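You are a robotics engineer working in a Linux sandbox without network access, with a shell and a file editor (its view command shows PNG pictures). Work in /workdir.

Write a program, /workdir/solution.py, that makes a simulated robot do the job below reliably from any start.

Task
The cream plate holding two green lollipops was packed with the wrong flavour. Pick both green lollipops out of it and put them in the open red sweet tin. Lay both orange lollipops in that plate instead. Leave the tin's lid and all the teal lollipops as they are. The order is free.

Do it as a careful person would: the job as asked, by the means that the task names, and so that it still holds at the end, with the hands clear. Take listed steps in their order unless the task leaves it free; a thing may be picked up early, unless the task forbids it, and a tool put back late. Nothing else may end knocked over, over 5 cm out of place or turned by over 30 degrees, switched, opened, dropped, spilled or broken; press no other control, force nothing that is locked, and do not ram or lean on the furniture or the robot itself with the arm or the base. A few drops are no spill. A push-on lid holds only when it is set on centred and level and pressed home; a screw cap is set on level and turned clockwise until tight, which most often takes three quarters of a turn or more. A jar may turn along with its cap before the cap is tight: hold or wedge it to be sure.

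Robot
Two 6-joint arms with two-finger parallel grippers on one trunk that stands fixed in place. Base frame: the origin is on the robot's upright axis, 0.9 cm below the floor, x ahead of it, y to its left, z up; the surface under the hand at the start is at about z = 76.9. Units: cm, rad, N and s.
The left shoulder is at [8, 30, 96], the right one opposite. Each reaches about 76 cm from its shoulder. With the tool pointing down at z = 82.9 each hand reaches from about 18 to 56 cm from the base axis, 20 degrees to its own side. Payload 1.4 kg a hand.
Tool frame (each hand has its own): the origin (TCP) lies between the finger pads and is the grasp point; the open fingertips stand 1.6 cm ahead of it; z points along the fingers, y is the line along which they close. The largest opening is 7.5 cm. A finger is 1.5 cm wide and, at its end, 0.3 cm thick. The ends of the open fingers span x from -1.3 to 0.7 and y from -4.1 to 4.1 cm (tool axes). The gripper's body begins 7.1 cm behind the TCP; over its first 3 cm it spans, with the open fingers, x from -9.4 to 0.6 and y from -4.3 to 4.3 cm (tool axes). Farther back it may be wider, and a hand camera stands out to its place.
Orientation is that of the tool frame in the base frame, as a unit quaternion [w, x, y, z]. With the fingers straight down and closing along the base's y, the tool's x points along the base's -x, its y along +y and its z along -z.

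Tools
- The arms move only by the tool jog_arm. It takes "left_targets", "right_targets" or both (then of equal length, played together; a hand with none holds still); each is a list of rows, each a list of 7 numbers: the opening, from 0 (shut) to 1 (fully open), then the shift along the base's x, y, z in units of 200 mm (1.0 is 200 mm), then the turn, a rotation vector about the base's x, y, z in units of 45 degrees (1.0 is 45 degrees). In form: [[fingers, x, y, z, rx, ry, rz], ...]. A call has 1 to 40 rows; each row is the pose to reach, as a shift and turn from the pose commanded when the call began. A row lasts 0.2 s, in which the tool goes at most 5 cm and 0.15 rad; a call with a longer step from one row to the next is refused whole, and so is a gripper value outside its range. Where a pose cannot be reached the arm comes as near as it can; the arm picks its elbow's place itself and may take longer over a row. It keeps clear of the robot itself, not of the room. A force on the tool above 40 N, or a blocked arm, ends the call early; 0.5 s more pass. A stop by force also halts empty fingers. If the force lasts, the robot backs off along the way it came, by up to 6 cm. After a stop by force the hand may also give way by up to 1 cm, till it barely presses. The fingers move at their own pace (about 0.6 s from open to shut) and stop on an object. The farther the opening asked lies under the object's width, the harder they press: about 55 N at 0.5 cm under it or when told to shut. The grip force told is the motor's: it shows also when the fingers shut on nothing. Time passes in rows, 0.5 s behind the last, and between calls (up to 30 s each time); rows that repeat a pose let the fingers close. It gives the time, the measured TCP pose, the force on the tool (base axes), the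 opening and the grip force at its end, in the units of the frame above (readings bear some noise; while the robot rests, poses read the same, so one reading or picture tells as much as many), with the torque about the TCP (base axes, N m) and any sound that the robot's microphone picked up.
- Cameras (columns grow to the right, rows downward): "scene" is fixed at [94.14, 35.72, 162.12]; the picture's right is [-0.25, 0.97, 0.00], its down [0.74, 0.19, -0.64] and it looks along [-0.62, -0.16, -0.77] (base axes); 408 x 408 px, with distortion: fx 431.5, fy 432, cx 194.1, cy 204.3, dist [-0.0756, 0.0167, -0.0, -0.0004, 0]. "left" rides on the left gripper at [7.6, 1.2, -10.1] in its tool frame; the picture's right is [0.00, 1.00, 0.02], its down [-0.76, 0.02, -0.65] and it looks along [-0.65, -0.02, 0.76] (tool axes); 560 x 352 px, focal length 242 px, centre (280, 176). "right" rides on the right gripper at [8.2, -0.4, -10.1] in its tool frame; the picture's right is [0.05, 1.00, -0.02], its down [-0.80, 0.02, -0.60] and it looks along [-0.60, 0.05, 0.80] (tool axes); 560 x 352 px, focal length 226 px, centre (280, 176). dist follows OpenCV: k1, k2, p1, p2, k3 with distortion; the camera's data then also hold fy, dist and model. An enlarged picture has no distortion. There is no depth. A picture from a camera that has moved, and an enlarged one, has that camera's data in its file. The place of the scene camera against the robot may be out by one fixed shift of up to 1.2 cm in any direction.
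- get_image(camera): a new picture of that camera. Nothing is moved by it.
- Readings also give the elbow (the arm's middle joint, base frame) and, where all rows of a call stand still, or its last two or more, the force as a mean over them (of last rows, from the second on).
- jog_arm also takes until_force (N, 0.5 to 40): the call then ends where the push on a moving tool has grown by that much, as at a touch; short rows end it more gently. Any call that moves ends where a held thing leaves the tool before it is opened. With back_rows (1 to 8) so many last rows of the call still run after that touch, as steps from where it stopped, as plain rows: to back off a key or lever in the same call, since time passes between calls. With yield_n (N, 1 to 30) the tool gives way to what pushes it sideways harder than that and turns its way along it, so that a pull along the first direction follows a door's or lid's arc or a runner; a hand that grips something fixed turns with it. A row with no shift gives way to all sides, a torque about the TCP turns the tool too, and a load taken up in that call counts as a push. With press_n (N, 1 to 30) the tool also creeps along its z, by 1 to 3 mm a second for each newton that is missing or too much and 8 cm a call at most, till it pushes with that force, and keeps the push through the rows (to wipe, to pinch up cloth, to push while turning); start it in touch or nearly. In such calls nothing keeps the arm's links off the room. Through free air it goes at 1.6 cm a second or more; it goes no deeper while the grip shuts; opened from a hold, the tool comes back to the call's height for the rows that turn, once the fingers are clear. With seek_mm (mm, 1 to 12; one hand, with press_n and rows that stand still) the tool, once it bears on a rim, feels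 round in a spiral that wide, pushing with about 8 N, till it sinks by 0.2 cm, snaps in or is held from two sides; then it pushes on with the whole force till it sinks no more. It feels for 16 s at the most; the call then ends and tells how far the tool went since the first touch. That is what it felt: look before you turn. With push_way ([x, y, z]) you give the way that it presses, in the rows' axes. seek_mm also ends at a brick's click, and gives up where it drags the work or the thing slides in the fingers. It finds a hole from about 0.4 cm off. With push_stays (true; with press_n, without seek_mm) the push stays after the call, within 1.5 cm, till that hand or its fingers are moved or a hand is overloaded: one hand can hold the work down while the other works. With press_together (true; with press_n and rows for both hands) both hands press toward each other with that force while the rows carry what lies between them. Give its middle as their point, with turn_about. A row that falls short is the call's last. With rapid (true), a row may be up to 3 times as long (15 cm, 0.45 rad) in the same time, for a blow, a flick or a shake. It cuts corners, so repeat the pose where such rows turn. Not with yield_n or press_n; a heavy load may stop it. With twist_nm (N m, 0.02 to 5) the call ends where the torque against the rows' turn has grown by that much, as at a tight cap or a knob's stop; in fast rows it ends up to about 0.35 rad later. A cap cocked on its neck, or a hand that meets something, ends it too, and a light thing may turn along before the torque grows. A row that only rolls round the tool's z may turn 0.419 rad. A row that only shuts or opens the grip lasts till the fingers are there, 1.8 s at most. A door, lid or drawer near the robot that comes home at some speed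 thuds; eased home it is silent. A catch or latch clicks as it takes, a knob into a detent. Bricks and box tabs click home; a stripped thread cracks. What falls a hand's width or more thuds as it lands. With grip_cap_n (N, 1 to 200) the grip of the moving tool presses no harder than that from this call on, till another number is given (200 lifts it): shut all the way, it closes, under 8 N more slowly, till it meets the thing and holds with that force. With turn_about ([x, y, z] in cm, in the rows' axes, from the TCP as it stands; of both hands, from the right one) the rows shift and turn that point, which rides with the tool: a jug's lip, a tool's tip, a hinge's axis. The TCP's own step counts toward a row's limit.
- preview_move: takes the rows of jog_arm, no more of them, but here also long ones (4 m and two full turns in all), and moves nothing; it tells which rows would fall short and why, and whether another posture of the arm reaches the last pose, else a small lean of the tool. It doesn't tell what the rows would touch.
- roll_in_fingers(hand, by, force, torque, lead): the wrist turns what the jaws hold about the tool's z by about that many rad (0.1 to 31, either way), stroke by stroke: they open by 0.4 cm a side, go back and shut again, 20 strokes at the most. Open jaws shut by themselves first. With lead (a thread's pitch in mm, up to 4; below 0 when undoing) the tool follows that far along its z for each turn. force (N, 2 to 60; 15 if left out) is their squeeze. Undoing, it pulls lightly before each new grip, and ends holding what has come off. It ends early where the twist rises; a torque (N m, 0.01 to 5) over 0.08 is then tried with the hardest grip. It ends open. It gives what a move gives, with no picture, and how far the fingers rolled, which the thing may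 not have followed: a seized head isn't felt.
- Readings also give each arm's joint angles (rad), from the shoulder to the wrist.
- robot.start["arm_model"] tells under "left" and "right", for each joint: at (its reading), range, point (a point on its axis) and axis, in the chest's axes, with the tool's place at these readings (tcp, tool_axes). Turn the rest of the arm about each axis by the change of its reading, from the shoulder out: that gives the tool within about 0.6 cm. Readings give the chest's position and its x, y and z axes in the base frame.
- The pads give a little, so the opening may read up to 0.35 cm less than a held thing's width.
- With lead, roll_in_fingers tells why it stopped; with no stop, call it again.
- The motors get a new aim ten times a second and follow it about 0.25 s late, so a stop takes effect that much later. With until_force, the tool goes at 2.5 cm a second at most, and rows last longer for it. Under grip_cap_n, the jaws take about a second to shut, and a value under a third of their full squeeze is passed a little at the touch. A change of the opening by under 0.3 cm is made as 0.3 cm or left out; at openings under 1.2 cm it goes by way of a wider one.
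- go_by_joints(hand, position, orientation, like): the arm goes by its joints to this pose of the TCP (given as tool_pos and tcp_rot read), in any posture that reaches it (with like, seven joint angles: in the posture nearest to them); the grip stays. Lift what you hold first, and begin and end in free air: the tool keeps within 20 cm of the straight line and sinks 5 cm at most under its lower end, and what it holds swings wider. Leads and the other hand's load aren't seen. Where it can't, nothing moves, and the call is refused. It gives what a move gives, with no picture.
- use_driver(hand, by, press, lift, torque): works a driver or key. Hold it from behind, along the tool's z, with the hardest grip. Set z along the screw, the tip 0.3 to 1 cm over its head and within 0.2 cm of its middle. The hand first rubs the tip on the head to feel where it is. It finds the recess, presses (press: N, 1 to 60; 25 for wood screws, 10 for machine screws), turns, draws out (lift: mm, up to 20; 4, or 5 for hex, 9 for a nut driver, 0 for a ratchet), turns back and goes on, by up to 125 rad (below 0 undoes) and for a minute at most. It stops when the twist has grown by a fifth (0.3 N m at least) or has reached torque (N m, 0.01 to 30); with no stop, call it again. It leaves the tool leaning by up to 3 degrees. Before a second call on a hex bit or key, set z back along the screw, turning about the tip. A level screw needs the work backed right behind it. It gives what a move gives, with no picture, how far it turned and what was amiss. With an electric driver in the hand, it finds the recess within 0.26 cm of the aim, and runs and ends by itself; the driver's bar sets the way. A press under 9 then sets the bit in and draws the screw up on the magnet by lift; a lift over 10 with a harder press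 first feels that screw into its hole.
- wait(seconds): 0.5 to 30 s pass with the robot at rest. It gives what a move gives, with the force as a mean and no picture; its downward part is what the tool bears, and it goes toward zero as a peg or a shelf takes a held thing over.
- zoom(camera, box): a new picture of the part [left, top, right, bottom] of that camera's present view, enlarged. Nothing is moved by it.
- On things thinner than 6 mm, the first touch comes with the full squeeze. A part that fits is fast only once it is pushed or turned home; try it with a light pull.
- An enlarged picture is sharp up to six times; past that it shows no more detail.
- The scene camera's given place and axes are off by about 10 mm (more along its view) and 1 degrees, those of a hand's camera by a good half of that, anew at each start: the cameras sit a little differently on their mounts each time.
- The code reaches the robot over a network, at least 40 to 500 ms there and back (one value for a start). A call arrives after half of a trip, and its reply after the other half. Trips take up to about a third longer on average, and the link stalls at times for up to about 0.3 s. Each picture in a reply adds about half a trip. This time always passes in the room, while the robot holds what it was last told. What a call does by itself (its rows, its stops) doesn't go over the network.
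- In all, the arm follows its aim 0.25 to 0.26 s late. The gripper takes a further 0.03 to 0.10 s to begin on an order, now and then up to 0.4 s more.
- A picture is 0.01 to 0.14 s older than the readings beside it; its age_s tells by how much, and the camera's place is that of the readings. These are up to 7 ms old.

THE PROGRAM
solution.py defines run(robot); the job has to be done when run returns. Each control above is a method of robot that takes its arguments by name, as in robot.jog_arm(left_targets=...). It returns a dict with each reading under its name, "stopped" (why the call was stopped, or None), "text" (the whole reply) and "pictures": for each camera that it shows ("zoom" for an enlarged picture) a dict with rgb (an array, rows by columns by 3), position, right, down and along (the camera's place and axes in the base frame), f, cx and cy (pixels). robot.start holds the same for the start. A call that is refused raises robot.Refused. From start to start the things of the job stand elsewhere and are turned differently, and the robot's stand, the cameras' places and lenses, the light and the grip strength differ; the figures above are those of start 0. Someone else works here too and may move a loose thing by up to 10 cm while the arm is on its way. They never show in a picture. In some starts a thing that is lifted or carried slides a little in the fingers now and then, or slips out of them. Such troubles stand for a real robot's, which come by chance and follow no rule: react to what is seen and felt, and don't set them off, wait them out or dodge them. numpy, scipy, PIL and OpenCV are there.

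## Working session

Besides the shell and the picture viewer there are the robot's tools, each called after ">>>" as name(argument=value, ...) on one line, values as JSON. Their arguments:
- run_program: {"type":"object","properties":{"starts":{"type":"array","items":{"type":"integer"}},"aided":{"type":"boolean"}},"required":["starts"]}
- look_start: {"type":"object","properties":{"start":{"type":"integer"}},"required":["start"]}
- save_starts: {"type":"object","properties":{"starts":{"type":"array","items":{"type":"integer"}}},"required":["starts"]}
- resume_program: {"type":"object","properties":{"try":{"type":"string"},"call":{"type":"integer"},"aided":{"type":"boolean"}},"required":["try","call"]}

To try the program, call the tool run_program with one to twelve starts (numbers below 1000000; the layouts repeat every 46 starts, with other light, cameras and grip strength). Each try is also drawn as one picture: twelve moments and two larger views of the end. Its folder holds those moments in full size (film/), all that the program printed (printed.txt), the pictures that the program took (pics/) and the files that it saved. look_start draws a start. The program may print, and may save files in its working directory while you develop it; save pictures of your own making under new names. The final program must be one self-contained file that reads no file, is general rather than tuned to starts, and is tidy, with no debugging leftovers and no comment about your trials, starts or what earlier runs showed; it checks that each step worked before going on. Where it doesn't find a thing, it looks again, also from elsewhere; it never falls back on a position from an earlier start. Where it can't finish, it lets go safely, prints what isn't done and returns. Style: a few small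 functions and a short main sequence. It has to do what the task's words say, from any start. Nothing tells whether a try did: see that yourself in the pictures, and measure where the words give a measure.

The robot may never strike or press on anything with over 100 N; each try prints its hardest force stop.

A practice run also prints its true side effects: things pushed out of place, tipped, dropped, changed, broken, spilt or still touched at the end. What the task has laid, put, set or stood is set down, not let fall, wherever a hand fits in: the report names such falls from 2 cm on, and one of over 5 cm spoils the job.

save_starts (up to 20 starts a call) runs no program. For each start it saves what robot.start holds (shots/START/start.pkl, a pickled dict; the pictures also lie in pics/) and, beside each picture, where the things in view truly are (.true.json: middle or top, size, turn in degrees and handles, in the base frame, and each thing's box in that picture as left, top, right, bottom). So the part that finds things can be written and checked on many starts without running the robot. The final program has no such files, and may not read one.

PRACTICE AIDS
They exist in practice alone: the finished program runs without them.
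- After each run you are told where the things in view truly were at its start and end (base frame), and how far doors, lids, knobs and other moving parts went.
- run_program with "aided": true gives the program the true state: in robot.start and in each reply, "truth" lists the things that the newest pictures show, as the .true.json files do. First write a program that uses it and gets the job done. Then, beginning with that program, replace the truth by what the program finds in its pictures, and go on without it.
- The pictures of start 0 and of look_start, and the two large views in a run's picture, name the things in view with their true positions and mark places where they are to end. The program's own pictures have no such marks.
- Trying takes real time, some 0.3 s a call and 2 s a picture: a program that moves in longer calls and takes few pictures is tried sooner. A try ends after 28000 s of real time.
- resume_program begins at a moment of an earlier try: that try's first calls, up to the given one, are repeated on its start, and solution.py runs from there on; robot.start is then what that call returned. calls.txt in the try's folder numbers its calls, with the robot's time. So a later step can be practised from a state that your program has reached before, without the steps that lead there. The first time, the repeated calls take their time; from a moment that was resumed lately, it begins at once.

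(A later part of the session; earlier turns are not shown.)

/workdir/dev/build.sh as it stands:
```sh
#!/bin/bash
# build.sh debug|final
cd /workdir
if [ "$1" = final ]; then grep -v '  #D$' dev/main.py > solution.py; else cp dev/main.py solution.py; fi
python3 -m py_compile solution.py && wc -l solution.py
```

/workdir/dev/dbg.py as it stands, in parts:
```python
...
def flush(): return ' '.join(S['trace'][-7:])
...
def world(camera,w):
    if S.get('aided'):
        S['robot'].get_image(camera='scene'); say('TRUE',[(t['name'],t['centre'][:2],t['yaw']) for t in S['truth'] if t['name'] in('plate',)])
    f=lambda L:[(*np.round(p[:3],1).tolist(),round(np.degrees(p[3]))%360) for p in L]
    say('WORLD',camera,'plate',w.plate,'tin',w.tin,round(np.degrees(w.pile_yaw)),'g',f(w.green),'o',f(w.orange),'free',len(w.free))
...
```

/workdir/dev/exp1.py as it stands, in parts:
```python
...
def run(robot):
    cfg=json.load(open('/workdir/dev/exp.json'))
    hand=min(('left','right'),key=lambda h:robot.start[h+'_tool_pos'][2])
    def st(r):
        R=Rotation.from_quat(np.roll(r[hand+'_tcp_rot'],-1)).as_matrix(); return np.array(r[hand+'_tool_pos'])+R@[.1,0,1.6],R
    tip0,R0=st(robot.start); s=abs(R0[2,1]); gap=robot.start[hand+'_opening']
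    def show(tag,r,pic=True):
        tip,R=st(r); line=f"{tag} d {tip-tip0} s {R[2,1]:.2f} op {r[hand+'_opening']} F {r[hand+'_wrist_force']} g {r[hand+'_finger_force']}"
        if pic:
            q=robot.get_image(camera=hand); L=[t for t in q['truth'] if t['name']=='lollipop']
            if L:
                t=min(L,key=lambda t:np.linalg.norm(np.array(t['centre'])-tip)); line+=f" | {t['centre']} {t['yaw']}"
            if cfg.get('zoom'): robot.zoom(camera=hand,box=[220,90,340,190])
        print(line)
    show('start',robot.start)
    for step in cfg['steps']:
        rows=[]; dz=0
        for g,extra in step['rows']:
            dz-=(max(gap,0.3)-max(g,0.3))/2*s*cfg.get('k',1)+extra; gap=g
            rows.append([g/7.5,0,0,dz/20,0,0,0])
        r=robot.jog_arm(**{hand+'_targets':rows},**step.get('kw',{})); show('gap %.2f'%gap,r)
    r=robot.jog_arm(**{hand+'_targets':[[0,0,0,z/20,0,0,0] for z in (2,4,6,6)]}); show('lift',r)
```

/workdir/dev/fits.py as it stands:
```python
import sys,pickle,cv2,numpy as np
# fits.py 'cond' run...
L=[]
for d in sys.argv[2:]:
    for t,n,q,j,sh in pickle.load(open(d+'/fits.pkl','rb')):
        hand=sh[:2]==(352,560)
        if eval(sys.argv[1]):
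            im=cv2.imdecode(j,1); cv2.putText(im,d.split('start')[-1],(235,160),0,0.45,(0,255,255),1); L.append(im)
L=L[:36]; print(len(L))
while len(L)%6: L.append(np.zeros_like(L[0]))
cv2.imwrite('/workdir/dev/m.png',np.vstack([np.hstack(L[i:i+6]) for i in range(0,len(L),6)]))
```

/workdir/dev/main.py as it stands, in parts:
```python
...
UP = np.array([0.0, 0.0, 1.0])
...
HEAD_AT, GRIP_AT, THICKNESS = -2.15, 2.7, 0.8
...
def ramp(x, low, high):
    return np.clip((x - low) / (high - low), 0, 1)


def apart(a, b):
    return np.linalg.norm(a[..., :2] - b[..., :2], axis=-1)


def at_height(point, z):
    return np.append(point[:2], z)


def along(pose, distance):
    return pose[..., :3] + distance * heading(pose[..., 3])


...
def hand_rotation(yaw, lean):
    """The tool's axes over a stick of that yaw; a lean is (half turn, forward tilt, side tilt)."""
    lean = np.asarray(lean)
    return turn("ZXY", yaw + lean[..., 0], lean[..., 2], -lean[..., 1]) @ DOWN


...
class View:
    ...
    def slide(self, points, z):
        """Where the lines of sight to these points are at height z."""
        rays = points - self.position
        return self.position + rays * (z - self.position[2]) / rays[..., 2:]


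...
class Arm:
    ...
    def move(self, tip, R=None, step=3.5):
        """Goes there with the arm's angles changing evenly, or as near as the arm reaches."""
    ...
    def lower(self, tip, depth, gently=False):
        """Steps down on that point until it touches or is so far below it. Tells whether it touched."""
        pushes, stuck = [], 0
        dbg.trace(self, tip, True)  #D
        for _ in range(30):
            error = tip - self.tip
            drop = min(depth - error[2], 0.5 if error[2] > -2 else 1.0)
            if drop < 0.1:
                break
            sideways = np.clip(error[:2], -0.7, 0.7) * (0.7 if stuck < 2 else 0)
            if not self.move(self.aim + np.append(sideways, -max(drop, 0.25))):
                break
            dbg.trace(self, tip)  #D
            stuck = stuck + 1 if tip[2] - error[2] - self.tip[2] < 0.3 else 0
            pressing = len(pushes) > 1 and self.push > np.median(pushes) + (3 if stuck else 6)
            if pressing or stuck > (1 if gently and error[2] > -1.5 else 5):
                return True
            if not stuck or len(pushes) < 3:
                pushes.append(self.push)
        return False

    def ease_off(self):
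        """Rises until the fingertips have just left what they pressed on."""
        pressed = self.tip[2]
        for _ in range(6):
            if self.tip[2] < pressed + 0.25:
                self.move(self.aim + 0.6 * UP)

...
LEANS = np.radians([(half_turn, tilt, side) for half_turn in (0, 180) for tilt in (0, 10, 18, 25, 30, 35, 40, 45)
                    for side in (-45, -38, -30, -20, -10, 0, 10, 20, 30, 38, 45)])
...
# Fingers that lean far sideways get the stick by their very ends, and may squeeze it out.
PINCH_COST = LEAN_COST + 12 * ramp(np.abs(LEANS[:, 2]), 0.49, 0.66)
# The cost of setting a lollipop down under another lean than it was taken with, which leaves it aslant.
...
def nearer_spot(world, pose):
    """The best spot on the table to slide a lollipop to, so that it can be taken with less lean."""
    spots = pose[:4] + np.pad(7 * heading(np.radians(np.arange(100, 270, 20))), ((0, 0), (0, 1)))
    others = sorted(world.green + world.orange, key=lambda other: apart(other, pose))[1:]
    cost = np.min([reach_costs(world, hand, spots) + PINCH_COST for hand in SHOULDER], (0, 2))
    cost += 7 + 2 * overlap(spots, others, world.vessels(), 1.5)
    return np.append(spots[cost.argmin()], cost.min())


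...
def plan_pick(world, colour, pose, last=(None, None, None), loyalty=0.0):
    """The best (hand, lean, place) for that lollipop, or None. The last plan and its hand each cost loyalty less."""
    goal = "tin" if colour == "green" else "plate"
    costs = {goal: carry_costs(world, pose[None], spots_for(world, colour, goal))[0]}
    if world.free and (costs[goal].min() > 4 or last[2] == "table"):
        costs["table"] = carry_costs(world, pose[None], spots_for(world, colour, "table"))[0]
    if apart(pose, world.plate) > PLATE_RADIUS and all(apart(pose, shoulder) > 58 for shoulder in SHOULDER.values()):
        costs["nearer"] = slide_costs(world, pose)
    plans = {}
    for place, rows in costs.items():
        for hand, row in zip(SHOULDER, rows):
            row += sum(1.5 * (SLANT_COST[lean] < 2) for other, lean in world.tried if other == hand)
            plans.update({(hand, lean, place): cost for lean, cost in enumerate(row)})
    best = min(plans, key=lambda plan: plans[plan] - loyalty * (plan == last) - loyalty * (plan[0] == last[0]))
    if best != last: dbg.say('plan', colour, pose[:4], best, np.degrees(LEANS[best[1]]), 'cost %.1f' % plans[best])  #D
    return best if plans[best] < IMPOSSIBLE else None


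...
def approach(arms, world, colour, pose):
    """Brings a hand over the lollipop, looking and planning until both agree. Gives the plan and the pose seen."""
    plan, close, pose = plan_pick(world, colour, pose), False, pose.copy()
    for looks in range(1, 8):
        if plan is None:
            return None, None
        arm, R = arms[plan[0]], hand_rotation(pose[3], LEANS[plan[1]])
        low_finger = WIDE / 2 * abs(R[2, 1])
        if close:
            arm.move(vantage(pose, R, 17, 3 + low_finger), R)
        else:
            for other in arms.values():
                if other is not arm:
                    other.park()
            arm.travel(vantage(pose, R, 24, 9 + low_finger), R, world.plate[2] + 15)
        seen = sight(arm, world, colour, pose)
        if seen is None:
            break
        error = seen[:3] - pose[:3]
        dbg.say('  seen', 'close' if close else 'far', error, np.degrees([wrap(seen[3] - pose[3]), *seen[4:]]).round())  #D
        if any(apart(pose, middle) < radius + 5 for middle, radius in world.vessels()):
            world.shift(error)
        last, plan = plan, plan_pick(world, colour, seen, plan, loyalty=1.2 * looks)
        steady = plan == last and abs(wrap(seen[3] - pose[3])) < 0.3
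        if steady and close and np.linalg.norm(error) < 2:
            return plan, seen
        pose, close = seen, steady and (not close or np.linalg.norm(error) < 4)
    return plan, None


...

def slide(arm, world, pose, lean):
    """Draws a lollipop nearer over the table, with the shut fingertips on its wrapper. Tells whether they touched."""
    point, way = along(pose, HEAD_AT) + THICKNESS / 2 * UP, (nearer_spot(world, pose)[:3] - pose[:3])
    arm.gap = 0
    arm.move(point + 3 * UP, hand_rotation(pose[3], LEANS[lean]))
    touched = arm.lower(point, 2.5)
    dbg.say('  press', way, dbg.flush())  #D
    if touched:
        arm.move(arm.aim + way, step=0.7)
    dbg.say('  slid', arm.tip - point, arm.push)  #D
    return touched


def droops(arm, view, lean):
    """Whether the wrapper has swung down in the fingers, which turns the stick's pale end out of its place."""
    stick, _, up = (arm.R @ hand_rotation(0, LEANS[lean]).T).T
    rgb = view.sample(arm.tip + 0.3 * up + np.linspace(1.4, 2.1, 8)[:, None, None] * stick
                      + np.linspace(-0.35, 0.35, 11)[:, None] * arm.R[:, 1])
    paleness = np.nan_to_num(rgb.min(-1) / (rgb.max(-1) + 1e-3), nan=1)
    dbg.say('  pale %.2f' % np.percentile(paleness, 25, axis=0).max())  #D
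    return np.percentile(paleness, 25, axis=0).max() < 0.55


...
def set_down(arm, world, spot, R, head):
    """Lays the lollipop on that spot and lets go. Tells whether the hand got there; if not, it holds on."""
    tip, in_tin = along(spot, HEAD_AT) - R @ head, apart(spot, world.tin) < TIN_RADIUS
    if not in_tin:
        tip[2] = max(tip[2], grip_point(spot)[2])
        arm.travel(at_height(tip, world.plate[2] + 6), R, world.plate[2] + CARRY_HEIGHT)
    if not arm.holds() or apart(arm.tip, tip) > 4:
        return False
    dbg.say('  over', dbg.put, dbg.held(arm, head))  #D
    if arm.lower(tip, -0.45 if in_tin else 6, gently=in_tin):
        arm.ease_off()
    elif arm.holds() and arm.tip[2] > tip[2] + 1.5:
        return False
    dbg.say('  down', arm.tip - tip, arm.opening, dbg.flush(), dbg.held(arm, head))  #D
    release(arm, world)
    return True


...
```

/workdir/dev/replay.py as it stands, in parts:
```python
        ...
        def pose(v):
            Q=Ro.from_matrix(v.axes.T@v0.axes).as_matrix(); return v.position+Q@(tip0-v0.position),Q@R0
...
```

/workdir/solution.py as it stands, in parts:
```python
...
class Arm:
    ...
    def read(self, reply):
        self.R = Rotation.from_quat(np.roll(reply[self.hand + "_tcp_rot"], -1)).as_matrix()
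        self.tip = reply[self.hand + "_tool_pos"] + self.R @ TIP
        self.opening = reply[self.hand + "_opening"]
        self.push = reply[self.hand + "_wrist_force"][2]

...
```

>>> run_program(starts=[118,124,70], aided=true)

```text
start 118: the program ran to its end; ended at 329 s after 257 calls; force stops 0; side effects: none; picture: runs/025_start118/film.png
truly, at the start (base frame, cm): lollipop middle [55.3, -3.4, 77.1], turned -108.0 degrees; lollipop middle [50.4, -1.8, 77.1], turned -107.0 degrees; lollipop middle [46.1, -27.2, 76.4], turned 119.0 degrees; plate middle [53.3, -1.1, 77.7], turned 162.0 degrees; lollipop middle [71.9, -24.0, 76.4], turned -88.0 degrees; sweet tin middle [56.5, 21.3, 80.0], turned -93.0 degrees; lollipop middle [56.7, 22.6, 80.0], turned 137.0 degrees; lollipop middle [56.7, 19.8, 79.2], turned -138.0 degrees; lollipop middle [56.4, 22.0, 78.4], turned 157.0 degrees
truly, at the end (base frame, cm): lollipop middle [55.7, 20.9, 80.8], turned -161.0 degrees; tin top [56.5, 21.3, 76.4], turned -93.0 degrees; lollipop middle [56.3, 20.8, 81.6], turned -160.0 degrees; lollipop middle [52.1, -4.6, 77.1], turned -69.0 degrees; plate middle [54.1, -2.3, 77.7], turned 169.0 degrees; lollipop middle [57.0, -2.8, 77.1], turned -71.0 degrees; lollipop gift pack middle [39.2, -68.0, 90.0], turned 16.0 degrees; lollipop gift pack middle [39.0, -67.8, 86.0], turned -159.0 degrees; lollipop gift pack middle [38.9, -67.4, 82.0], turned 11.0 degrees; lollipop gift pack middle [38.9, -67.3, 78.0], turned -159.0 degrees; sweet tin middle [56.5, 21.3, 80.0], turned -93.0 degrees; lollipop middle [56.7, 22.6, 80.0], turned 136.0 degrees; lollipop middle [56.7, 19.8, 79.2], turned -138.0 degrees; lollipop middle [56.4, 22.0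, 78.4], turned 157.0 degrees; lollipop middle [56.3, 20.4, 77.6], turned -158.0 degrees; lollipop middle [56.2, 21.3, 76.8], turned 177.0 degrees
Done.
t 325.7

start 124: the program ran to its end; ended at 548 s after 444 calls; force stops 0; side effects: none; picture: runs/025_start124/film.png
truly, at the start (base frame, cm): lollipop middle [55.9, -2.7, 77.5], turned 98.0 degrees; tin top [50.1, 17.6, 76.8], turned -86.0 degrees; lollipop middle [61.2, -2.9, 77.3], turned 94.0 degrees; lollipop middle [52.5, -32.3, 76.8], turned 23.0 degrees; plate middle [58.7, -3.7, 78.1], turned 9.0 degrees; lollipop middle [64.9, -27.4, 76.8], turned -105.0 degrees; lollipop middle [50.2, 18.9, 80.4], turned 144.0 degrees; sweet tin middle [50.1, 17.6, 80.4], turned -86.0 degrees; lollipop middle [50.5, 16.1, 79.6], turned -131.0 degrees; lollipop middle [49.8, 18.3, 78.8], turned 164.0 degrees; lollipop middle [50.0, 16.7, 78.0], turned -151.0 degrees; lollipop middle [49.8, 17.6, 77.2], turned -176.0 degrees
truly, at the end (base frame, cm): lollipop middle [50.2, 17.3, 81.2], turned -178.0 degrees; lollipop middle [50.5, 17.7, 82.0], turned -179.0 degrees; lollipop middle [57.0, -3.6, 77.3], turned 108.0 degrees; plate middle [59.2, -3.4, 78.1], turned 8.0 degrees; lollipop middle [62.0, -5.1, 77.6], turned -87.0 degrees; lollipop gift pack middle [45.8, -63.1, 90.4], turned 8.0 degrees; lollipop gift pack middle [45.7, -62.8, 86.4], turned -167.0 degrees; sweet tin middle [50.1, 17.6, 80.4], turned -86.0 degrees; lollipop middle [50.2, 18.9, 80.4], turned 144.0 degrees; lollipop gift pack middle [45.6, -62.4, 82.4], turned 3.0 degrees; lollipop middle [50.5, 16.1, 79.6], turned -131.0 degrees; lollipop middle [50.0, 16.7, 78.0], turned -151.0 degrees; lollipop gift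 pack middle [45.6, -62.3, 78.4], turned -167.0 degrees
Done.
t 544.7

start 70: the program ran to its end; ended at 252 s after 237 calls; force stops 0; side effects: none; picture: runs/025_start70/film.png
truly, at the start (base frame, cm): lollipop middle [44.5, 12.1, 77.7], turned 106.0 degrees; tin top [49.1, 36.2, 77.1], turned -83.0 degrees; lollipop middle [49.2, 14.2, 77.8], turned 115.0 degrees; lollipop middle [42.6, -10.9, 77.1], turned -140.0 degrees; plate middle [47.5, 11.8, 78.4], turned 25.0 degrees; lollipop middle [57.4, -14.5, 77.1], turned -73.0 degrees; sweet tin middle [49.1, 36.2, 80.7], turned -83.0 degrees; lollipop middle [49.1, 37.6, 80.7], turned 147.0 degrees; lollipop middle [49.6, 34.8, 79.9], turned -128.0 degrees; lollipop middle [48.8, 36.9, 79.1], turned 167.0 degrees; lollipop middle [49.1, 35.3, 78.3], turned -148.0 degrees; lollipop gift pack middle [45.8, -56.4, 82.7], turned -2.0 degrees; lollipop gift pack middle [45.9, -57.1, 90.7], turned 3.0 degrees; lollipop gift pack middle [45.9, -56.8, 86.7], turned -172.0 degrees; lollipop gift pack middle [45.8, -56.3, 78.7], turned -172.0 degrees; lid middle [65.7, 45.4, 78.9], turned -83.0 degrees
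truly, at the end (base frame, cm): lollipop middle [48.8, 36.3, 82.3], turned -179.0 degrees; lollipop middle [48.6, 36.4, 81.5], turned -179.0 degrees; lollipop middle [45.7, 10.5, 77.8], turned 137.0 degrees; plate middle [48.3, 12.1, 78.4], turned 24.0 degrees; lollipop middle [50.6, 12.6, 77.6], turned -51.0 degrees; lollipop gift pack middle [45.9, -57.1, 90.7], turned 3.0 degrees; sweet tin middle [49.1, 36.2, 80.7], turned -83.0 degrees; lollipop middle [49.1, 37.5, 80.7], turned 147.0 degrees; lollipop gift pack middle [45.9, -56.8, 86.7], turned -172.0 degrees; lollipop middle [49.6, 34.8, 79.9], turned -128.0 degrees; lollipop middle [49.1, 35.3, 78.3], turned -148.0 degrees; lollipop gift pack middle [45.8, -56.4, 82.7], turned -2.0 degrees; lollipop gift pack middle [45.8, -56.3, 78.7], turned -172.0 degrees
Done.
t 249.7
```

```bash
cd /workdir && for s in 118 124 70; do echo == $s; grep "plan\|touch\|shut\|lifted\|press\|slid\|MISS\|STOP" runs/025_start$s/log.txt | sed -E 's/plan (\w+) \[[^]]*\]/plan \1/; s/( [-0-9.]+\/[-0-9.]+\/[-0-9.]+){4}(( [-0-9.]+\/[-0-9.]+\/[-0-9.]+){3})/\2/; /shut/s/( [-0-9.]+\/[-0-9.]+\/[-0-9.]+)+//' | cut -c1-110; done
```

```text
== 118
   41 plan green ('left', 91, 'tin') [180.   0. -20.] cost 2.4
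   68   touch q 0.83 [ 0.08 -0.13 -0.18] 0.0/0.0/3.2 0.0/0.1/3.0 -0.0/0.1/5.5
   72   shut [0.06 0.87 0.34] F 4.6
   74   lifted 0.18 | true-head [-0.13  0.64 -0.62] yaw -109.0 tilt 3 on plate [1.8  0.63 3.3 ]
  105 plan green ('left', 92, 'tin') [180.   0. -10.] cost 1.5
  130   touch q 0.68 [ 0.26 -0.25 -0.08] 0.1/0.0/3.5 0.0/0.0/4.6 0.0/0.1/6.4
  135   shut [-0.18  0.48  0.1 ] F 6.1
  136   lifted 0.18 | true-head [-0.03  0.77 -0.39] yaw -105.0 tilt 9 on plate [-3.34  2.38  3.5 ]
  166 plan orange ('right', 92, 'plate') [180.   0. -10.] cost 0.2
  187   touch q 0.94 [ 0.41 -0.18  0.02] 0.1/0.0/3.0 0.0/0.0/3.9 0.0/0.1/5.9
  191   shut [-0.47 -0.49 -0.  ] F 5.3
  193   lifted 0.18 | true-head [ 0.28 -0.48  0.02] yaw 119.0 tilt 3
  226 plan orange ('right', 9, 'nearer') [ 0.  0. 38.] cost 9.1
  252   press [-7.  0.  0.] 0.1/0.5/2.6 0.0/0.8/3.8 -0.0/1.0/5.6
  255   slid [-4.61 -0.09  0.  ] 0.5
  264 plan orange ('right', 7, 'plate') [ 0.  0. 20.] cost 1.8
  286   touch q 1.50 [ 0.07 -0.18 -0.38] 0.6/0.1/0.8 0.4/0.1/2.9 0.3/0.1/4.5
  290   shut [-0.15  0.77  0.39] F 2.8
  292   lifted 0.18 | true-head [ 0.04  0.13 -0.04] yaw -96.0 tilt 3
== 124
   38 plan green ('right', 95, 'table') [180.   0.  20.] cost 6.8
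   53 plan green ('right', 25, 'table') [  0.  18. -20.] cost 8.5
   80   touch q 1.23 [ 0.07  0.26 -0.02] 0.1/0.2/2.1 -0.1/0.2/4.5 -0.2/0.2/6.8
   84   shut [-0.11 -0.65  0.22] F 3.3
   85   lifted 0.17 | true-head [ 0.34 -1.22 -1.43] yaw 100.0 tilt 3 on plate [-2.63 -1.52  3.3 ]
  119 plan green ('right', 96, 'tin') [180.   0.  30.] cost 10.0
  149   touch q 0.67 [ 0.43  1.12 -0.29] 0.2/0.3/2.2 0.3/0.6/3.6 0.2/0.5/6.9
  156   touch q 0.77 [-0.07  0.53 -0.19] 1.0/0.4/1.5 0.5/0.4/2.1 0.4/0.4/3.7
  160   shut [ 0.09 -0.95  0.44] F 2.9
  162   lifted 0.17 | true-head [ 0.12 -1.41 -1.84] yaw 97.0 tilt 4 on plate [ 2.66 -1.63  3.  ]
  164 STOPPED ['stopped in row 4 (right hand): the held thing left the tool; the commanded pose is now the mea
  168 MISS 1
  176 plan green ('left', 137, 'tin') [180.  30.   0.] cost 3.7
  191 plan green ('left', 138, 'tin') [180.  30.  10.] cost 4.9
  209   touch q 0.73 [ 1.17  0.28 -0.06] 0.1/0.1/0.9 -0.0/0.1/2.2 0.0/0.3/4.8
  218   touch q 0.74 [-0.23  0.18 -0.21] 0.6/0.6/0.7 0.0/0.4/2.7 0.1/0.4/4.1
  223   shut [-0.02 -0.13  0.26] F 2.8
  224   lifted 0.17 | true-head [ 0.47  1.74 -1.79] yaw 120.0 tilt 2
  253 plan green ('right', 107, 'tin') [180.  10.  30.] cost 8.9
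  266 plan green ('right', 96, 'table') [180.   0.  30.] cost 8.7
  284   touch q 0.75 [ 0.29  0.76 -0.28] 0.1/0.1/2.1 0.1/0.2/3.8 0.1/0.4/5.5
  292   touch q 0.85 [ 0.09  0.04 -0.34] 0.7/0.2/1.0 0.3/0.2/3.7 0.3/0.4/4.4
  296   shut [-0.09 -0.58  0.57] F 4.3
  297   lifted 0.15 | true-head [-0.08 -1.1  -1.77] yaw 118.0 tilt 2 on plate [ 1.71 -0.5   2.3 ]
  315 STOPPED ['stopped in row 1 (right hand): the held thing left the tool; the commanded pose is now the mea
  327 plan green ('left', 126, 'tin') [180.  25.   0.] cost 1.9
  336 plan green ('left', 137, 'tin') [180.  30.   0.] cost 2.1
  352   touch q 0.74 [ 0.96  0.44 -0.19] 0.2/0.0/1.0 0.1/0.2/2.0 0.0/0.2/4.0
  360   touch q 0.71 [ 0.49 -0.04  0.07] 0.3/0.0/1.3 0.2/0.1/4.2 0.2/0.1/5.7
  364   shut [-0.6  -0.25 -0.08] F 2.9
  366 STOPPED ['stopped in row 3 (left hand): the held thing left the tool; the commanded pose is now the meas
  366   lifted 0.0 | true-head [ 0.6  1.6 -4.4] yaw 117.0 tilt 0
  366 MISS 1
  373 plan orange ('right', 26, 'plate') [  0.  18. -10.] cost 1.4
  393   touch q 1.50 [-0.16  0.07 -0.46] 0.3/0.0/1.7 0.2/0.1/4.5 0.2/0.0/6.5
  397   shut [ 0.26 -0.05  0.49] F 8.3
  399   lifted 0.17 | true-head [-0.43 -0.16 -0.85] yaw 24.0 tilt 2
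  435 plan green ('left', 126, 'tin') [180.  25.   0.] cost 1.3
  456   touch q 0.78 [ 0.48  0.28 -0.09] 0.2/0.2/1.1 -0.3/0.2/2.4 -0.3/0.1/4.4
  460   shut [-0.52 -0.8   0.05] F 1.1
  461   lifted 0.17 | true-head [ 0.51  1.65 -1.32] yaw 118.0 tilt 1
  489 plan orange ('right', 7, 'plate') [ 0.  0. 20.] cost 1.6
  510   touch q 1.63 [ 0.13 -0.3  -0.1 ] 0.6/0.1/1.8 -0.1/0.0/1.5 -0.2/0.1/4.8
  514   shut [-0.22  0.51  0.27] F 2.8
  515   lifted 0.17 | true-head [-0.56  0.46 -1.1 ] yaw -105.0 tilt 3
== 70
   36 plan green ('left', 93, 'tin') [180.   0.   0.] cost 0.0
   55   touch q 0.62 [ 0.09  0.02 -0.09] 0.6/0.1/1.3 0.2/0.0/0.8 0.1/0.0/3.8
   58   shut [-0.04  0.12  0.07] F 3.6
   60   lifted 0.19 | true-head [-0.04 -0.49  0.01] yaw 115.0 tilt 4 on plate [1.71 0.35 4.  ]
   81 plan green ('left', 93, 'tin') [180.   0.   0.] cost 0.0
   99   touch q 0.64 [ 0.15  0.15 -0.09] 0.2/0.1/2.5 0.1/0.1/4.4 0.1/0.1/8.0
  102   shut [-0.1   0.12  0.1 ] F 6.5
  103   lifted 0.19 | true-head [-0.   -0.53  0.19] yaw 107.0 tilt 13 on plate [-3.57 -2.06  4.2 ]
  126 plan orange ('right', 103, 'plate') [180.  10. -10.] cost 0.8
  134 plan orange ('right', 91, 'plate') [180.   0. -20.] cost 0.9
  141 plan orange ('right', 90, 'plate') [180.   0. -30.] cost 4.7
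  159   touch q 0.84 [ 0.78 -1.02 -0.21] 0.5/0.1/3.7 0.2/0.2/4.4 0.2/0.3/5.2
  167   touch q 0.92 [-0.19 -0.09 -0.27] 0.2/0.2/3.6 0.2/0.2/4.1 0.2/0.1/6.5
  171   shut [0.17 0.69 0.56] F 4.9
  172   lifted 0.15 | true-head [-1.68 -0.66 -2.52] yaw -71.0 tilt 4
  186 STOPPED ['stopped in row 1 (right hand): the held thing left the tool; the commanded pose is now the mea
  198 plan orange ('left', 92, 'plate') [180.   0. -10.] cost 0.8
  218   touch q 0.87 [ 0.36  0.34 -0.02] 0.3/0.1/2.5 0.1/0.1/3.9 0.1/0.1/5.6
  222   shut [-0.41  0.09  0.05] F 3.5
  223   lifted 0.15 | true-head [ 0.15  0.4  -0.04] yaw -139.0 tilt 2
```

```bash
cd /workdir && awk '$2>164 && $2<173' runs/025_start70/calls.txt | tr '\n' ';'; echo; awk '$2>153 && $2<165' runs/025_start124/calls.txt | tr '\n' ';'; echo;  awk '$2>357 && $2<367' runs/025_start124/calls.txt | tr '\n' ';'; python3 dev/fits.py "n=='touch'" runs/025_start118 runs/025_start124 runs/025_start70
```

```text
154 164.7 s jog_arm;155 165.5 s jog_arm;156 166.4 s jog_arm;157 167.2 s jog_arm;158 167.3 s get_image;159 168.9 s jog_arm;160 169.7 s jog_arm;161 170.7 s jog_arm;162 172.0 s jog_arm;163 172.1 s get_image;
112 153.5 s jog_arm;113 154.5 s jog_arm;114 155.4 s jog_arm;115 156.4 s jog_arm;116 156.6 s get_image;117 158.3 s jog_arm;118 159.3 s jog_arm;119 160.4 s jog_arm;120 161.8 s jog_arm;121 162.0 s get_image;122 163.6 s jog_arm;123 164.6 s jog_arm;
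281 357.6 s jog_arm;282 358.5 s jog_arm;283 359.4 s jog_arm;284 360.4 s jog_arm;285 360.6 s get_image;286 362.0 s jog_arm;287 362.9 s jog_arm;288 364.0 s jog_arm;289 365.6 s jog_arm;290 365.9 s get_image;21
```

View /workdir/dev/m.png

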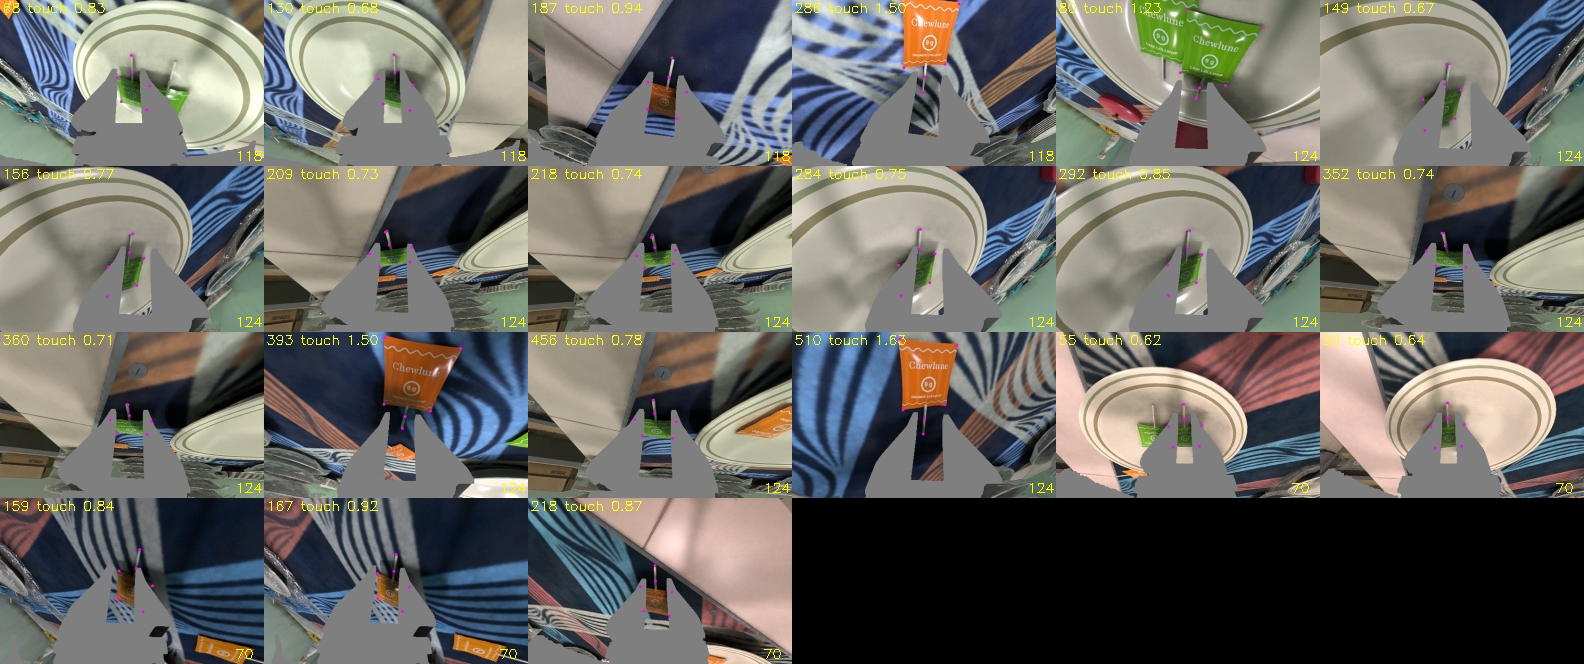

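```bash
cd /workdir && python3 - <<'E'
s=open('dev/exp1.py').read()
s=s.replace('''line+=f" | {t['centre']} {t['yaw']}"''','''line+=f" | {t['centre']} {t['yaw']} tilt {t['tilt']}"''')
s+='''    r=robot.jog_arm(**{hand+'_targets':[[0,-z/20,0,z/20,0,0,0] for z in (2.5,5,7.5,10,10)]}); show('up',r)
'''
s=s.replace("box=[220,90,340,190]","box=[240,130,320,197]").replace("if cfg.get('zoom')","if tag in('lift','up')").replace("show('gap %.2f'%gap,r)","show('gap %.2f'%gap,r,gap==0)")
open('dev/exp1.py','w').write(s)
E
cp dev/exp1.py solution.py
cat > dev/exp.json <<'E'
{"k":1.3,"steps":[{"rows":[[1.5,0.05]]},{"rows":[[0.65,0.05]]},{"rows":[[0,0.1],[0,0]]}]}
E
```

```text
(no output)
```

>>> resume_program(try="025_start124", call=116, aided=true)

```text
start 124: the program ran to its end; ended at 166 s after 11 calls; force stops 0; side effects: lime lolly is still touched; picture: runs/026_start124/film.png
truly, at the start (base frame, cm): lollipop middle [55.9, -2.7, 77.5], turned 98.0 degrees; tin top [50.1, 17.6, 76.8], turned -86.0 degrees; lollipop middle [61.2, -2.9, 77.3], turned 94.0 degrees; lollipop middle [52.5, -32.3, 76.8], turned 23.0 degrees; plate middle [58.7, -3.7, 78.1], turned 9.0 degrees; lollipop middle [64.9, -27.4, 76.8], turned -105.0 degrees; lollipop middle [50.2, 18.9, 80.4], turned 144.0 degrees; sweet tin middle [50.1, 17.6, 80.4], turned -86.0 degrees; lollipop middle [50.5, 16.1, 79.6], turned -131.0 degrees; lollipop middle [49.8, 18.3, 78.8], turned 164.0 degrees; lollipop middle [50.0, 16.7, 78.0], turned -151.0 degrees; lollipop middle [49.8, 17.6, 77.2], turned -176.0 degrees
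truly, at the end (base frame, cm): lollipop middle [45.7, -18.2, 76.8], turned 122.0 degrees; tin top [50.1, 17.6, 76.8], turned -86.0 degrees; lollipop middle [53.5, -1.9, 87.3], turned 120.0 degrees; lollipop middle [52.5, -32.3, 76.8], turned 23.0 degrees; plate middle [59.1, -3.6, 78.1], turned 8.0 degrees; lollipop middle [64.9, -27.4, 76.8], turned -105.0 degrees; lollipop middle [50.2, 18.9, 80.4], turned 144.0 degrees; lollipop middle [50.5, 16.1, 79.6], turned -131.0 degrees; sweet tin middle [50.1, 17.6, 80.4], turned -86.0 degrees; lollipop middle [49.8, 18.3, 78.8], turned 164.0 degrees; lollipop middle [50.0, 16.7, 78.0], turned -151.0 degrees; lollipop middle [49.8, 17.6, 77.2], turned -176.0 degrees; lid middle [74.5, 27.8, 78.6], turned -42.0 degrees
start d [0. 0. 0.] s 0.52 op 3.6 F [6.4, 3.9, 3.6] g 0.1 | [61.3, -2.7, 77.3] 95.0 tilt 0
gap 1.50 d [-0.04 -0.03 -0.48] s 0.52 op 1.5 F [-2.4, -0.8, 2.9] g 0.0
gap 0.65 d [ 0.07  0.01 -0.68] s 0.52 op 0.59 F [4.3, 1.8, 2.3] g 0.0
gap 0.00 d [ 0.05 -0.07 -0.79] s 0.52 op 0.18 F [-3.2, -1.6, 4.0] g 54.0 | [62.4, -2.7, 77.5] 97.0 tilt 7
lift d [-0.88 -0.48  1.74] s 0.48 op 0.18 F [-0.6, -0.1, -2.3] g 54.1 | [61.4, -3.2, 80.0] 97.0 tilt 5
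up d [-10.29  -0.13  12.73] s 0.49 op 0.15 F [4.8, 3.2, 0.9] g 53.6 | [53.5, -1.9, 87.3] 120.0 tilt 66
```

```bash
cd /workdir && cat > dev/exp.json <<'E'
{"k":1.0,"steps":[{"rows":[[1.3,0.05]]},{"rows":[[0,0.12]]},{"rows":[[0,0],[0,0]]}]}
E
```

```text
(no output)
```

>>> resume_program(try="025_start124", call=116, aided=true)

```text
start 124: the program ran to its end; ended at 166 s after 12 calls; force stops 0; side effects: lime lolly is still touched; picture: runs/027_start124/film.png
truly, at the start (base frame, cm): lollipop middle [55.9, -2.7, 77.5], turned 98.0 degrees; tin top [50.1, 17.6, 76.8], turned -86.0 degrees; lollipop middle [61.2, -2.9, 77.3], turned 94.0 degrees; lollipop middle [52.5, -32.3, 76.8], turned 23.0 degrees; plate middle [58.7, -3.7, 78.1], turned 9.0 degrees; lollipop middle [64.9, -27.4, 76.8], turned -105.0 degrees; lollipop middle [50.2, 18.9, 80.4], turned 144.0 degrees; sweet tin middle [50.1, 17.6, 80.4], turned -86.0 degrees; lollipop middle [50.5, 16.1, 79.6], turned -131.0 degrees; lollipop middle [49.8, 18.3, 78.8], turned 164.0 degrees; lollipop middle [50.0, 16.7, 78.0], turned -151.0 degrees; lollipop middle [49.8, 17.6, 77.2], turned -176.0 degrees
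truly, at the end (base frame, cm): lollipop middle [45.7, -18.2, 76.8], turned 122.0 degrees; tin top [50.1, 17.6, 76.8], turned -86.0 degrees; lollipop middle [52.3, -2.6, 91.2], turned 97.0 degrees; lollipop middle [52.5, -32.3, 76.8], turned 23.0 degrees; plate middle [59.1, -3.6, 78.1], turned 7.0 degrees; lollipop middle [64.9, -27.4, 76.8], turned -105.0 degrees; lollipop middle [50.2, 18.9, 80.4], turned 144.0 degrees; lollipop middle [50.5, 16.1, 79.6], turned -131.0 degrees; sweet tin middle [50.1, 17.6, 80.4], turned -86.0 degrees; lid middle [74.5, 27.8, 78.6], turned -42.0 degrees
start d [0. 0. 0.] s 0.51 op 3.6 F [6.2, 3.4, 3.5] g 0.1 | [61.3, -2.7, 77.3] 95.0 tilt 0
gap 1.30 d [-0.08 -0.07 -0.52] s 0.51 op 1.3 F [-2.7, -1.2, 2.8] g 0.0
gap 0.00 d [ 0.01  0.03 -0.58] s 0.52 op 0.17 F [-6.0, -3.5, 4.0] g 54.3 | [62.4, -2.6, 77.6] 97.0 tilt 5
gap 0.00 d [ 0.03  0.03 -0.56] s 0.52 op 0.17 F [-3.0, -1.6, 4.0] g 53.6 | [62.4, -2.6, 77.5] 97.0 tilt 5
lift d [-0.82 -0.41  1.98] s 0.48 op 0.17 F [0.8, 0.0, -2.2] g 53.9 | [61.5, -3.0, 80.0] 97.0 tilt 4
up d [-10.21  -0.13  13.11] s 0.49 op 0.17 F [4.5, 3.4, 0.9] g 53.8 | [52.3, -2.6, 91.2] 97.0 tilt 5
```

```bash
cd /workdir && cat > dev/zs.py <<'E'
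import glob,cv2,numpy as np,sys
ims=[cv2.resize(cv2.imread(f),(400,333)) for d in sys.argv[1:] for f in sorted(glob.glob(f'/workdir/runs/{d}_*/pics/*zoom.png'))[-2:]]
while len(ims)%4: ims.append(ims[0]*0)
cv2.imwrite('/workdir/dev/m.png',np.vstack([np.hstack(ims[i:i+4]) for i in range(0,len(ims),4)]))
E
python3 dev/zs.py 026 027
```

```text
(no output)
```

View /workdir/dev/m.png

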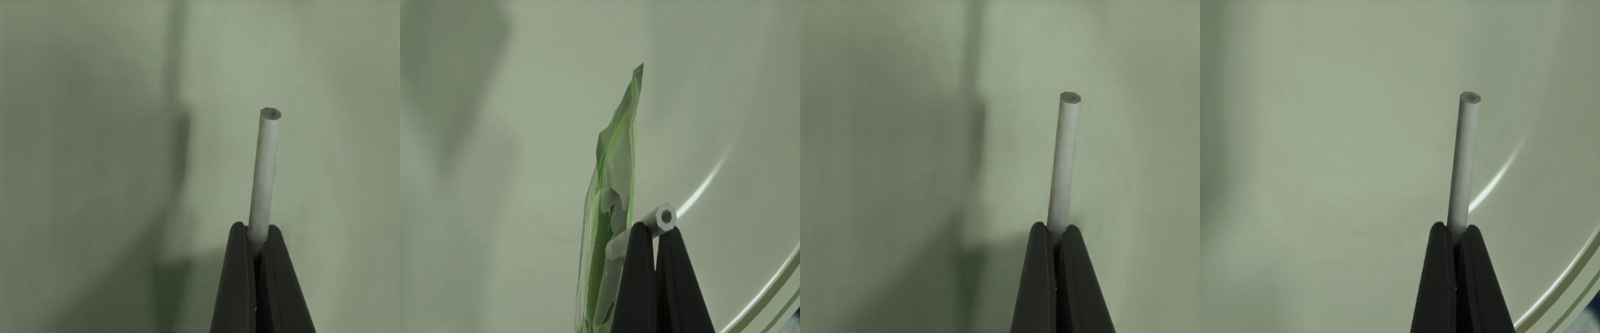

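```bash
cd /workdir && grep "WORLD\|aim\|in tin\|STOP" runs/021_start102/log.txt | cut -c1-230 | head -24; grep "in tin" runs/021_start120/log.txt | cut -c1-230; ls runs/021_start102/film
```

```text
   29 WORLD scene plate [ 47.57 -10.26  76.62] tin [45.78 13.13 75.96] 170 g [(48.9, -7.2, 77.4, 2), (49.1, -12.9, 77.4, 2)] o [(44.5, -38.9, 77.4, 318), (62.4, -27.1, 77.4, 194)] free 40
   99 WORLD scene plate [ 48.2  -12.66  76.85] tin [46.06  9.94 76.54] 170 g [(50.6, -36.5, 77.7, 269), (48.9, -14.7, 77.7, 358)] o [(44.5, -42.1, 77.7, 318), (62.5, -30.3, 77.7, 195)] free 44
  130   aim 16.0 [ 0.54 -0.74 -0.46] q 1.11
  132   aim 11.5 [ 0.09 -0.01  0.02] q 1.22
  132   over yaw 160 lean [180.   0.  20.] cost 1.5 | true-head [-0.25  0.11 -0.15] yaw 162.0 tilt 18 in tin [ 1.54 -0.06 12.1 ]
  144   down [-0.72 -0.52  1.13] 0.17 5.1/0.1/1.5 4.2/0.1/2.0 3.1/0.1/1.3 2.2/0.1/2.2 1.2/0.1/1.7 1.1/0.4/3.9 0.8/0.6/3.1 | true-head [-0.24 -0.11 -0.07] yaw 161.0 tilt 5 in tin [ 1.03 -1.    5.  ]
  154 WORLD scene plate [ 48.84 -13.42  76.41] tin [46.92  8.56 76.22] 170 g [(49.6, -15.5, 77.3, 358)] o [(45.1, -42.8, 77.2, 318), (63.1, -31.0, 77.3, 194)] free 44
  205 WORLD scene plate [ 48.4  -11.76  76.68] tin [46.44  9.91 76.54] 170 g [(49.8, -36.0, 77.5, 269)] o [(44.6, -41.4, 77.5, 318), (62.6, -29.6, 77.6, 194)] free 43
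  226 STOPPED ['stopped in row 1 (right hand): the held thing left the tool; the commanded pose is now the measured one']
  242 WORLD scene plate [ 48.41 -11.57  76.57] tin [46.43  9.92 76.52] 170 g [(48.2, -35.9, 77.4, 272)] o [(44.6, -41.4, 77.4, 318), (62.6, -29.5, 77.4, 194)] free 43
  288 WORLD scene plate [ 48.4  -11.6   76.59] tin [46.42  9.95 76.51] 170 g [(48.2, -35.9, 77.4, 272)] o [(49.9, -13.6, 77.5, 28), (62.6, -29.6, 77.5, 194)] free 43
  315 WORLD scene plate [ 48.36 -11.7   76.62] tin [46.42  9.93 76.52] 170 g [(46.5, -42.1, 77.5, 267)] o [(49.9, -13.6, 77.5, 28), (62.6, -29.6, 77.5, 194)] free 43
  361 WORLD scene plate [ 48.51 -11.57  76.7 ] tin [46.43  9.93 76.51] 170 g [(46.6, -42.1, 77.6, 268)] o [(45.7, -8.9, 77.5, 195), (50.0, -13.8, 77.5, 28)] free 43
  392   aim 16.0 [ 0.07 -0.78 -0.07] q 1.12
  394   aim 11.5 [ 0.25 -0.05 -0.29] q 1.20
  394   over yaw 160 lean [180.   0.  20.] cost 0.9 | true-head [-0.36  0.08 -0.13] yaw 161.0 tilt 18 in tin [ 1.43 -0.2  12.5 ]
  408   down [-1.14 -1.06  0.88] 0.17 2.6/0.1/1.4 1.6/0.1/1.6 1.1/0.1/2.2 1.0/0.3/4.1 0.7/0.5/4.2 0.6/0.5/3.9 0.6/0.4/3.6 | true-head [-0.27 -0.09 -0.04] yaw 161.0 tilt 4 in tin [ 0.63 -1.6   5.6 ]
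  418 WORLD scene plate [ 48.84 -12.23  76.24] tin [46.71  9.13 76.16] 170 g [] o [(46.0, -9.7, 77.2, 195), (50.3, -14.6, 77.1, 28)] free 43
   74   over yaw 170 lean [180.   0.  10.] cost 0.0 | true-head [ 0.34 -0.49  0.38] yaw 169.0 tilt 14 in tin [ 1.41 -0.31 12.4 ]
   89   down [-0.72  0.21  1.09] 0.17 4.1/0.0/1.6 3.1/0.0/0.7 2.0/0.1/1.4 1.1/0.0/0.9 0.7/0.0/2.8 0.7/0.1/3.5 0.6/0.2/3.8 | true-head [ 0.39 -0.49  0.41] yaw 169.0 tilt 11 in tin [ 0.91 -0.21  5.2 ]
  135   over yaw 170 lean [180.   0.  20.] cost 0.1 | true-head [ 0.17 -0.84  0.04] yaw 169.0 tilt 5 in tin [ 1.41 -0.71 11.7 ]
  147   down [-0.44  0.19  0.94] 0.15 3.9/0.1/1.9 2.9/0.1/1.3 1.9/0.1/1.2 1.4/0.0/1.1 0.9/0.1/1.5 0.7/0.1/3.4 0.6/0.1/2.4 | true-head [ 0.27 -0.75  0.07] yaw 169.0 tilt 3 in tin [ 1.21 -0.01  5.6 ]
00_0s.png
01_29s.png
02_67s.png
03_99s.png
04_130s.png
05_167s.png
06_242s.png
07_291s.png
08_338s.png
09_364s.png
10_416s.png
11_421s.png
```

View /workdir/runs/021_start102/film.png

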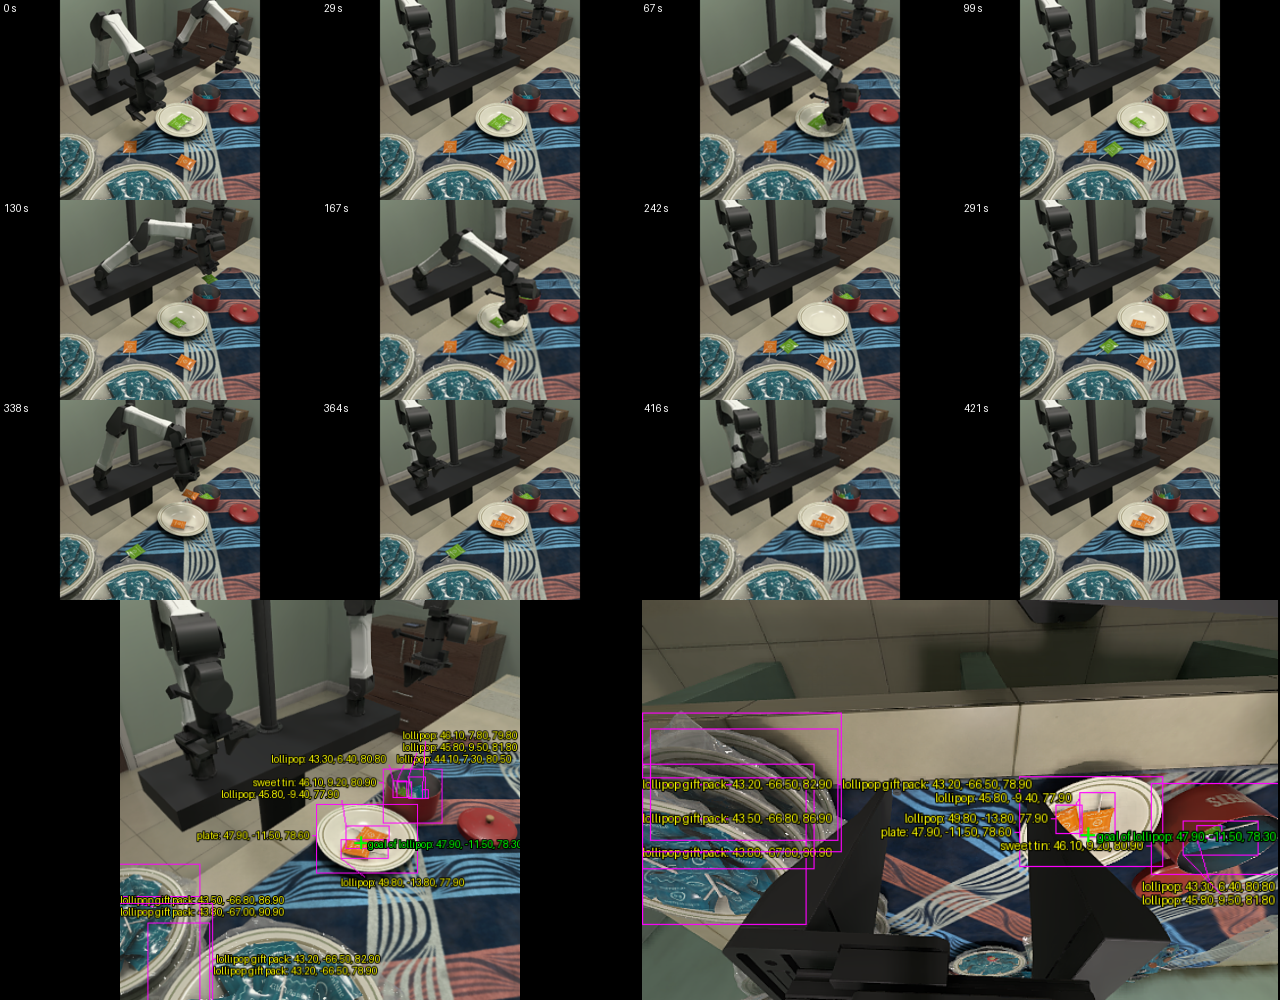

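```bash
cd /workdir && python3 - <<'E'
s=open('dev/main.py').read()
def rep(a,b):
    global s
    assert s.count(a)==1,(a,s.count(a))
    s=s.replace(a,b)
rep('ramp(np.abs(LEANS[:, 2]), 0.49, 0.66)','ramp(np.abs(LEANS[:, 2]), 0.44, 0.66)')
rep('cost += 7 + 2 * overlap','cost += 5 + 2 * overlap')
rep('apart(pose, shoulder) > 58','apart(pose, shoulder) > 55')
rep('''            pressing = len(pushes) > 1 and self.push > np.median(pushes) + (3 if stuck else 6)
            if pressing or stuck > (1 if gently and error[2] > -1.5 else 5):
''','''            force, patience = (2, 1) if gently and error[2] > -1.5 else (3, 5)
            if stuck > patience or (len(pushes) > 1 and self.push > np.median(pushes) + (force if stuck else 6)):
''')
rep('''        arm.ease_off()
    elif''','''        arm.ease_off()
        if in_tin:
            arm.move(arm.aim + at_height(np.clip(tip - arm.tip, -1, 1), 0))
    elif''')
a=s.index('def slide(arm'); b=s.index('def droops')
s=s[:a]+'''def slide(arm, world, pose, lean):
    """Draws a lollipop nearer over the table, with the shut fingertips on its wrapper."""
    point, way = along(pose, HEAD_AT) + THICKNESS / 2 * UP, nearer_spot(world, pose)[:3] - pose[:3]
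    arm.gap = 0
    arm.move(point + 3 * UP, hand_rotation(pose[3], LEANS[lean]))
    if arm.lower(point, 2.5):
        dbg.say('  press', way, dbg.flush())  #D
        arm.move(arm.aim + way - 0.7 * UP, step=0.7)
    dbg.say('  slid', arm.tip - point, arm.push)  #D


'''+s[b:]
rep('''    if plan is None:
        return False
    hand, lean, place = plan
    world.tried.append((hand, lean))
    arm = arms[hand]
    if pose is None or place == "nearer":
        return pose is not None and slide(arm, world, pose, lean)
''','''    if plan is None:
        return False
    hand, lean, place = plan
    world.tried.append((hand, lean))
    arm = arms[hand]
    if pose is None:
        return False
    if place == "nearer":
        slide(arm, world, pose, lean)
        return False
''')
open('dev/main.py','w').write(s)
E
dev/build.sh debug; python3 dev/t12.py > /tmp/new3.txt; diff /tmp/new2.txt /tmp/new3.txt
```

```text
945 solution.py
31c31
< 30 free 25 | r 0/25/30 T(46,-12) 13.0 | r 0/25/20 T(46,-12) 7.7 | r 0/18/-10 plate 1.4 | r 0/35/20 plate 5.9
---
> 30 free 25 | r 0/25/30 T(46,-12) 15.2 | r 0/25/20 T(46,-12) 7.7 | r 0/18/-10 plate 1.4 | r 0/35/20 plate 5.9
```

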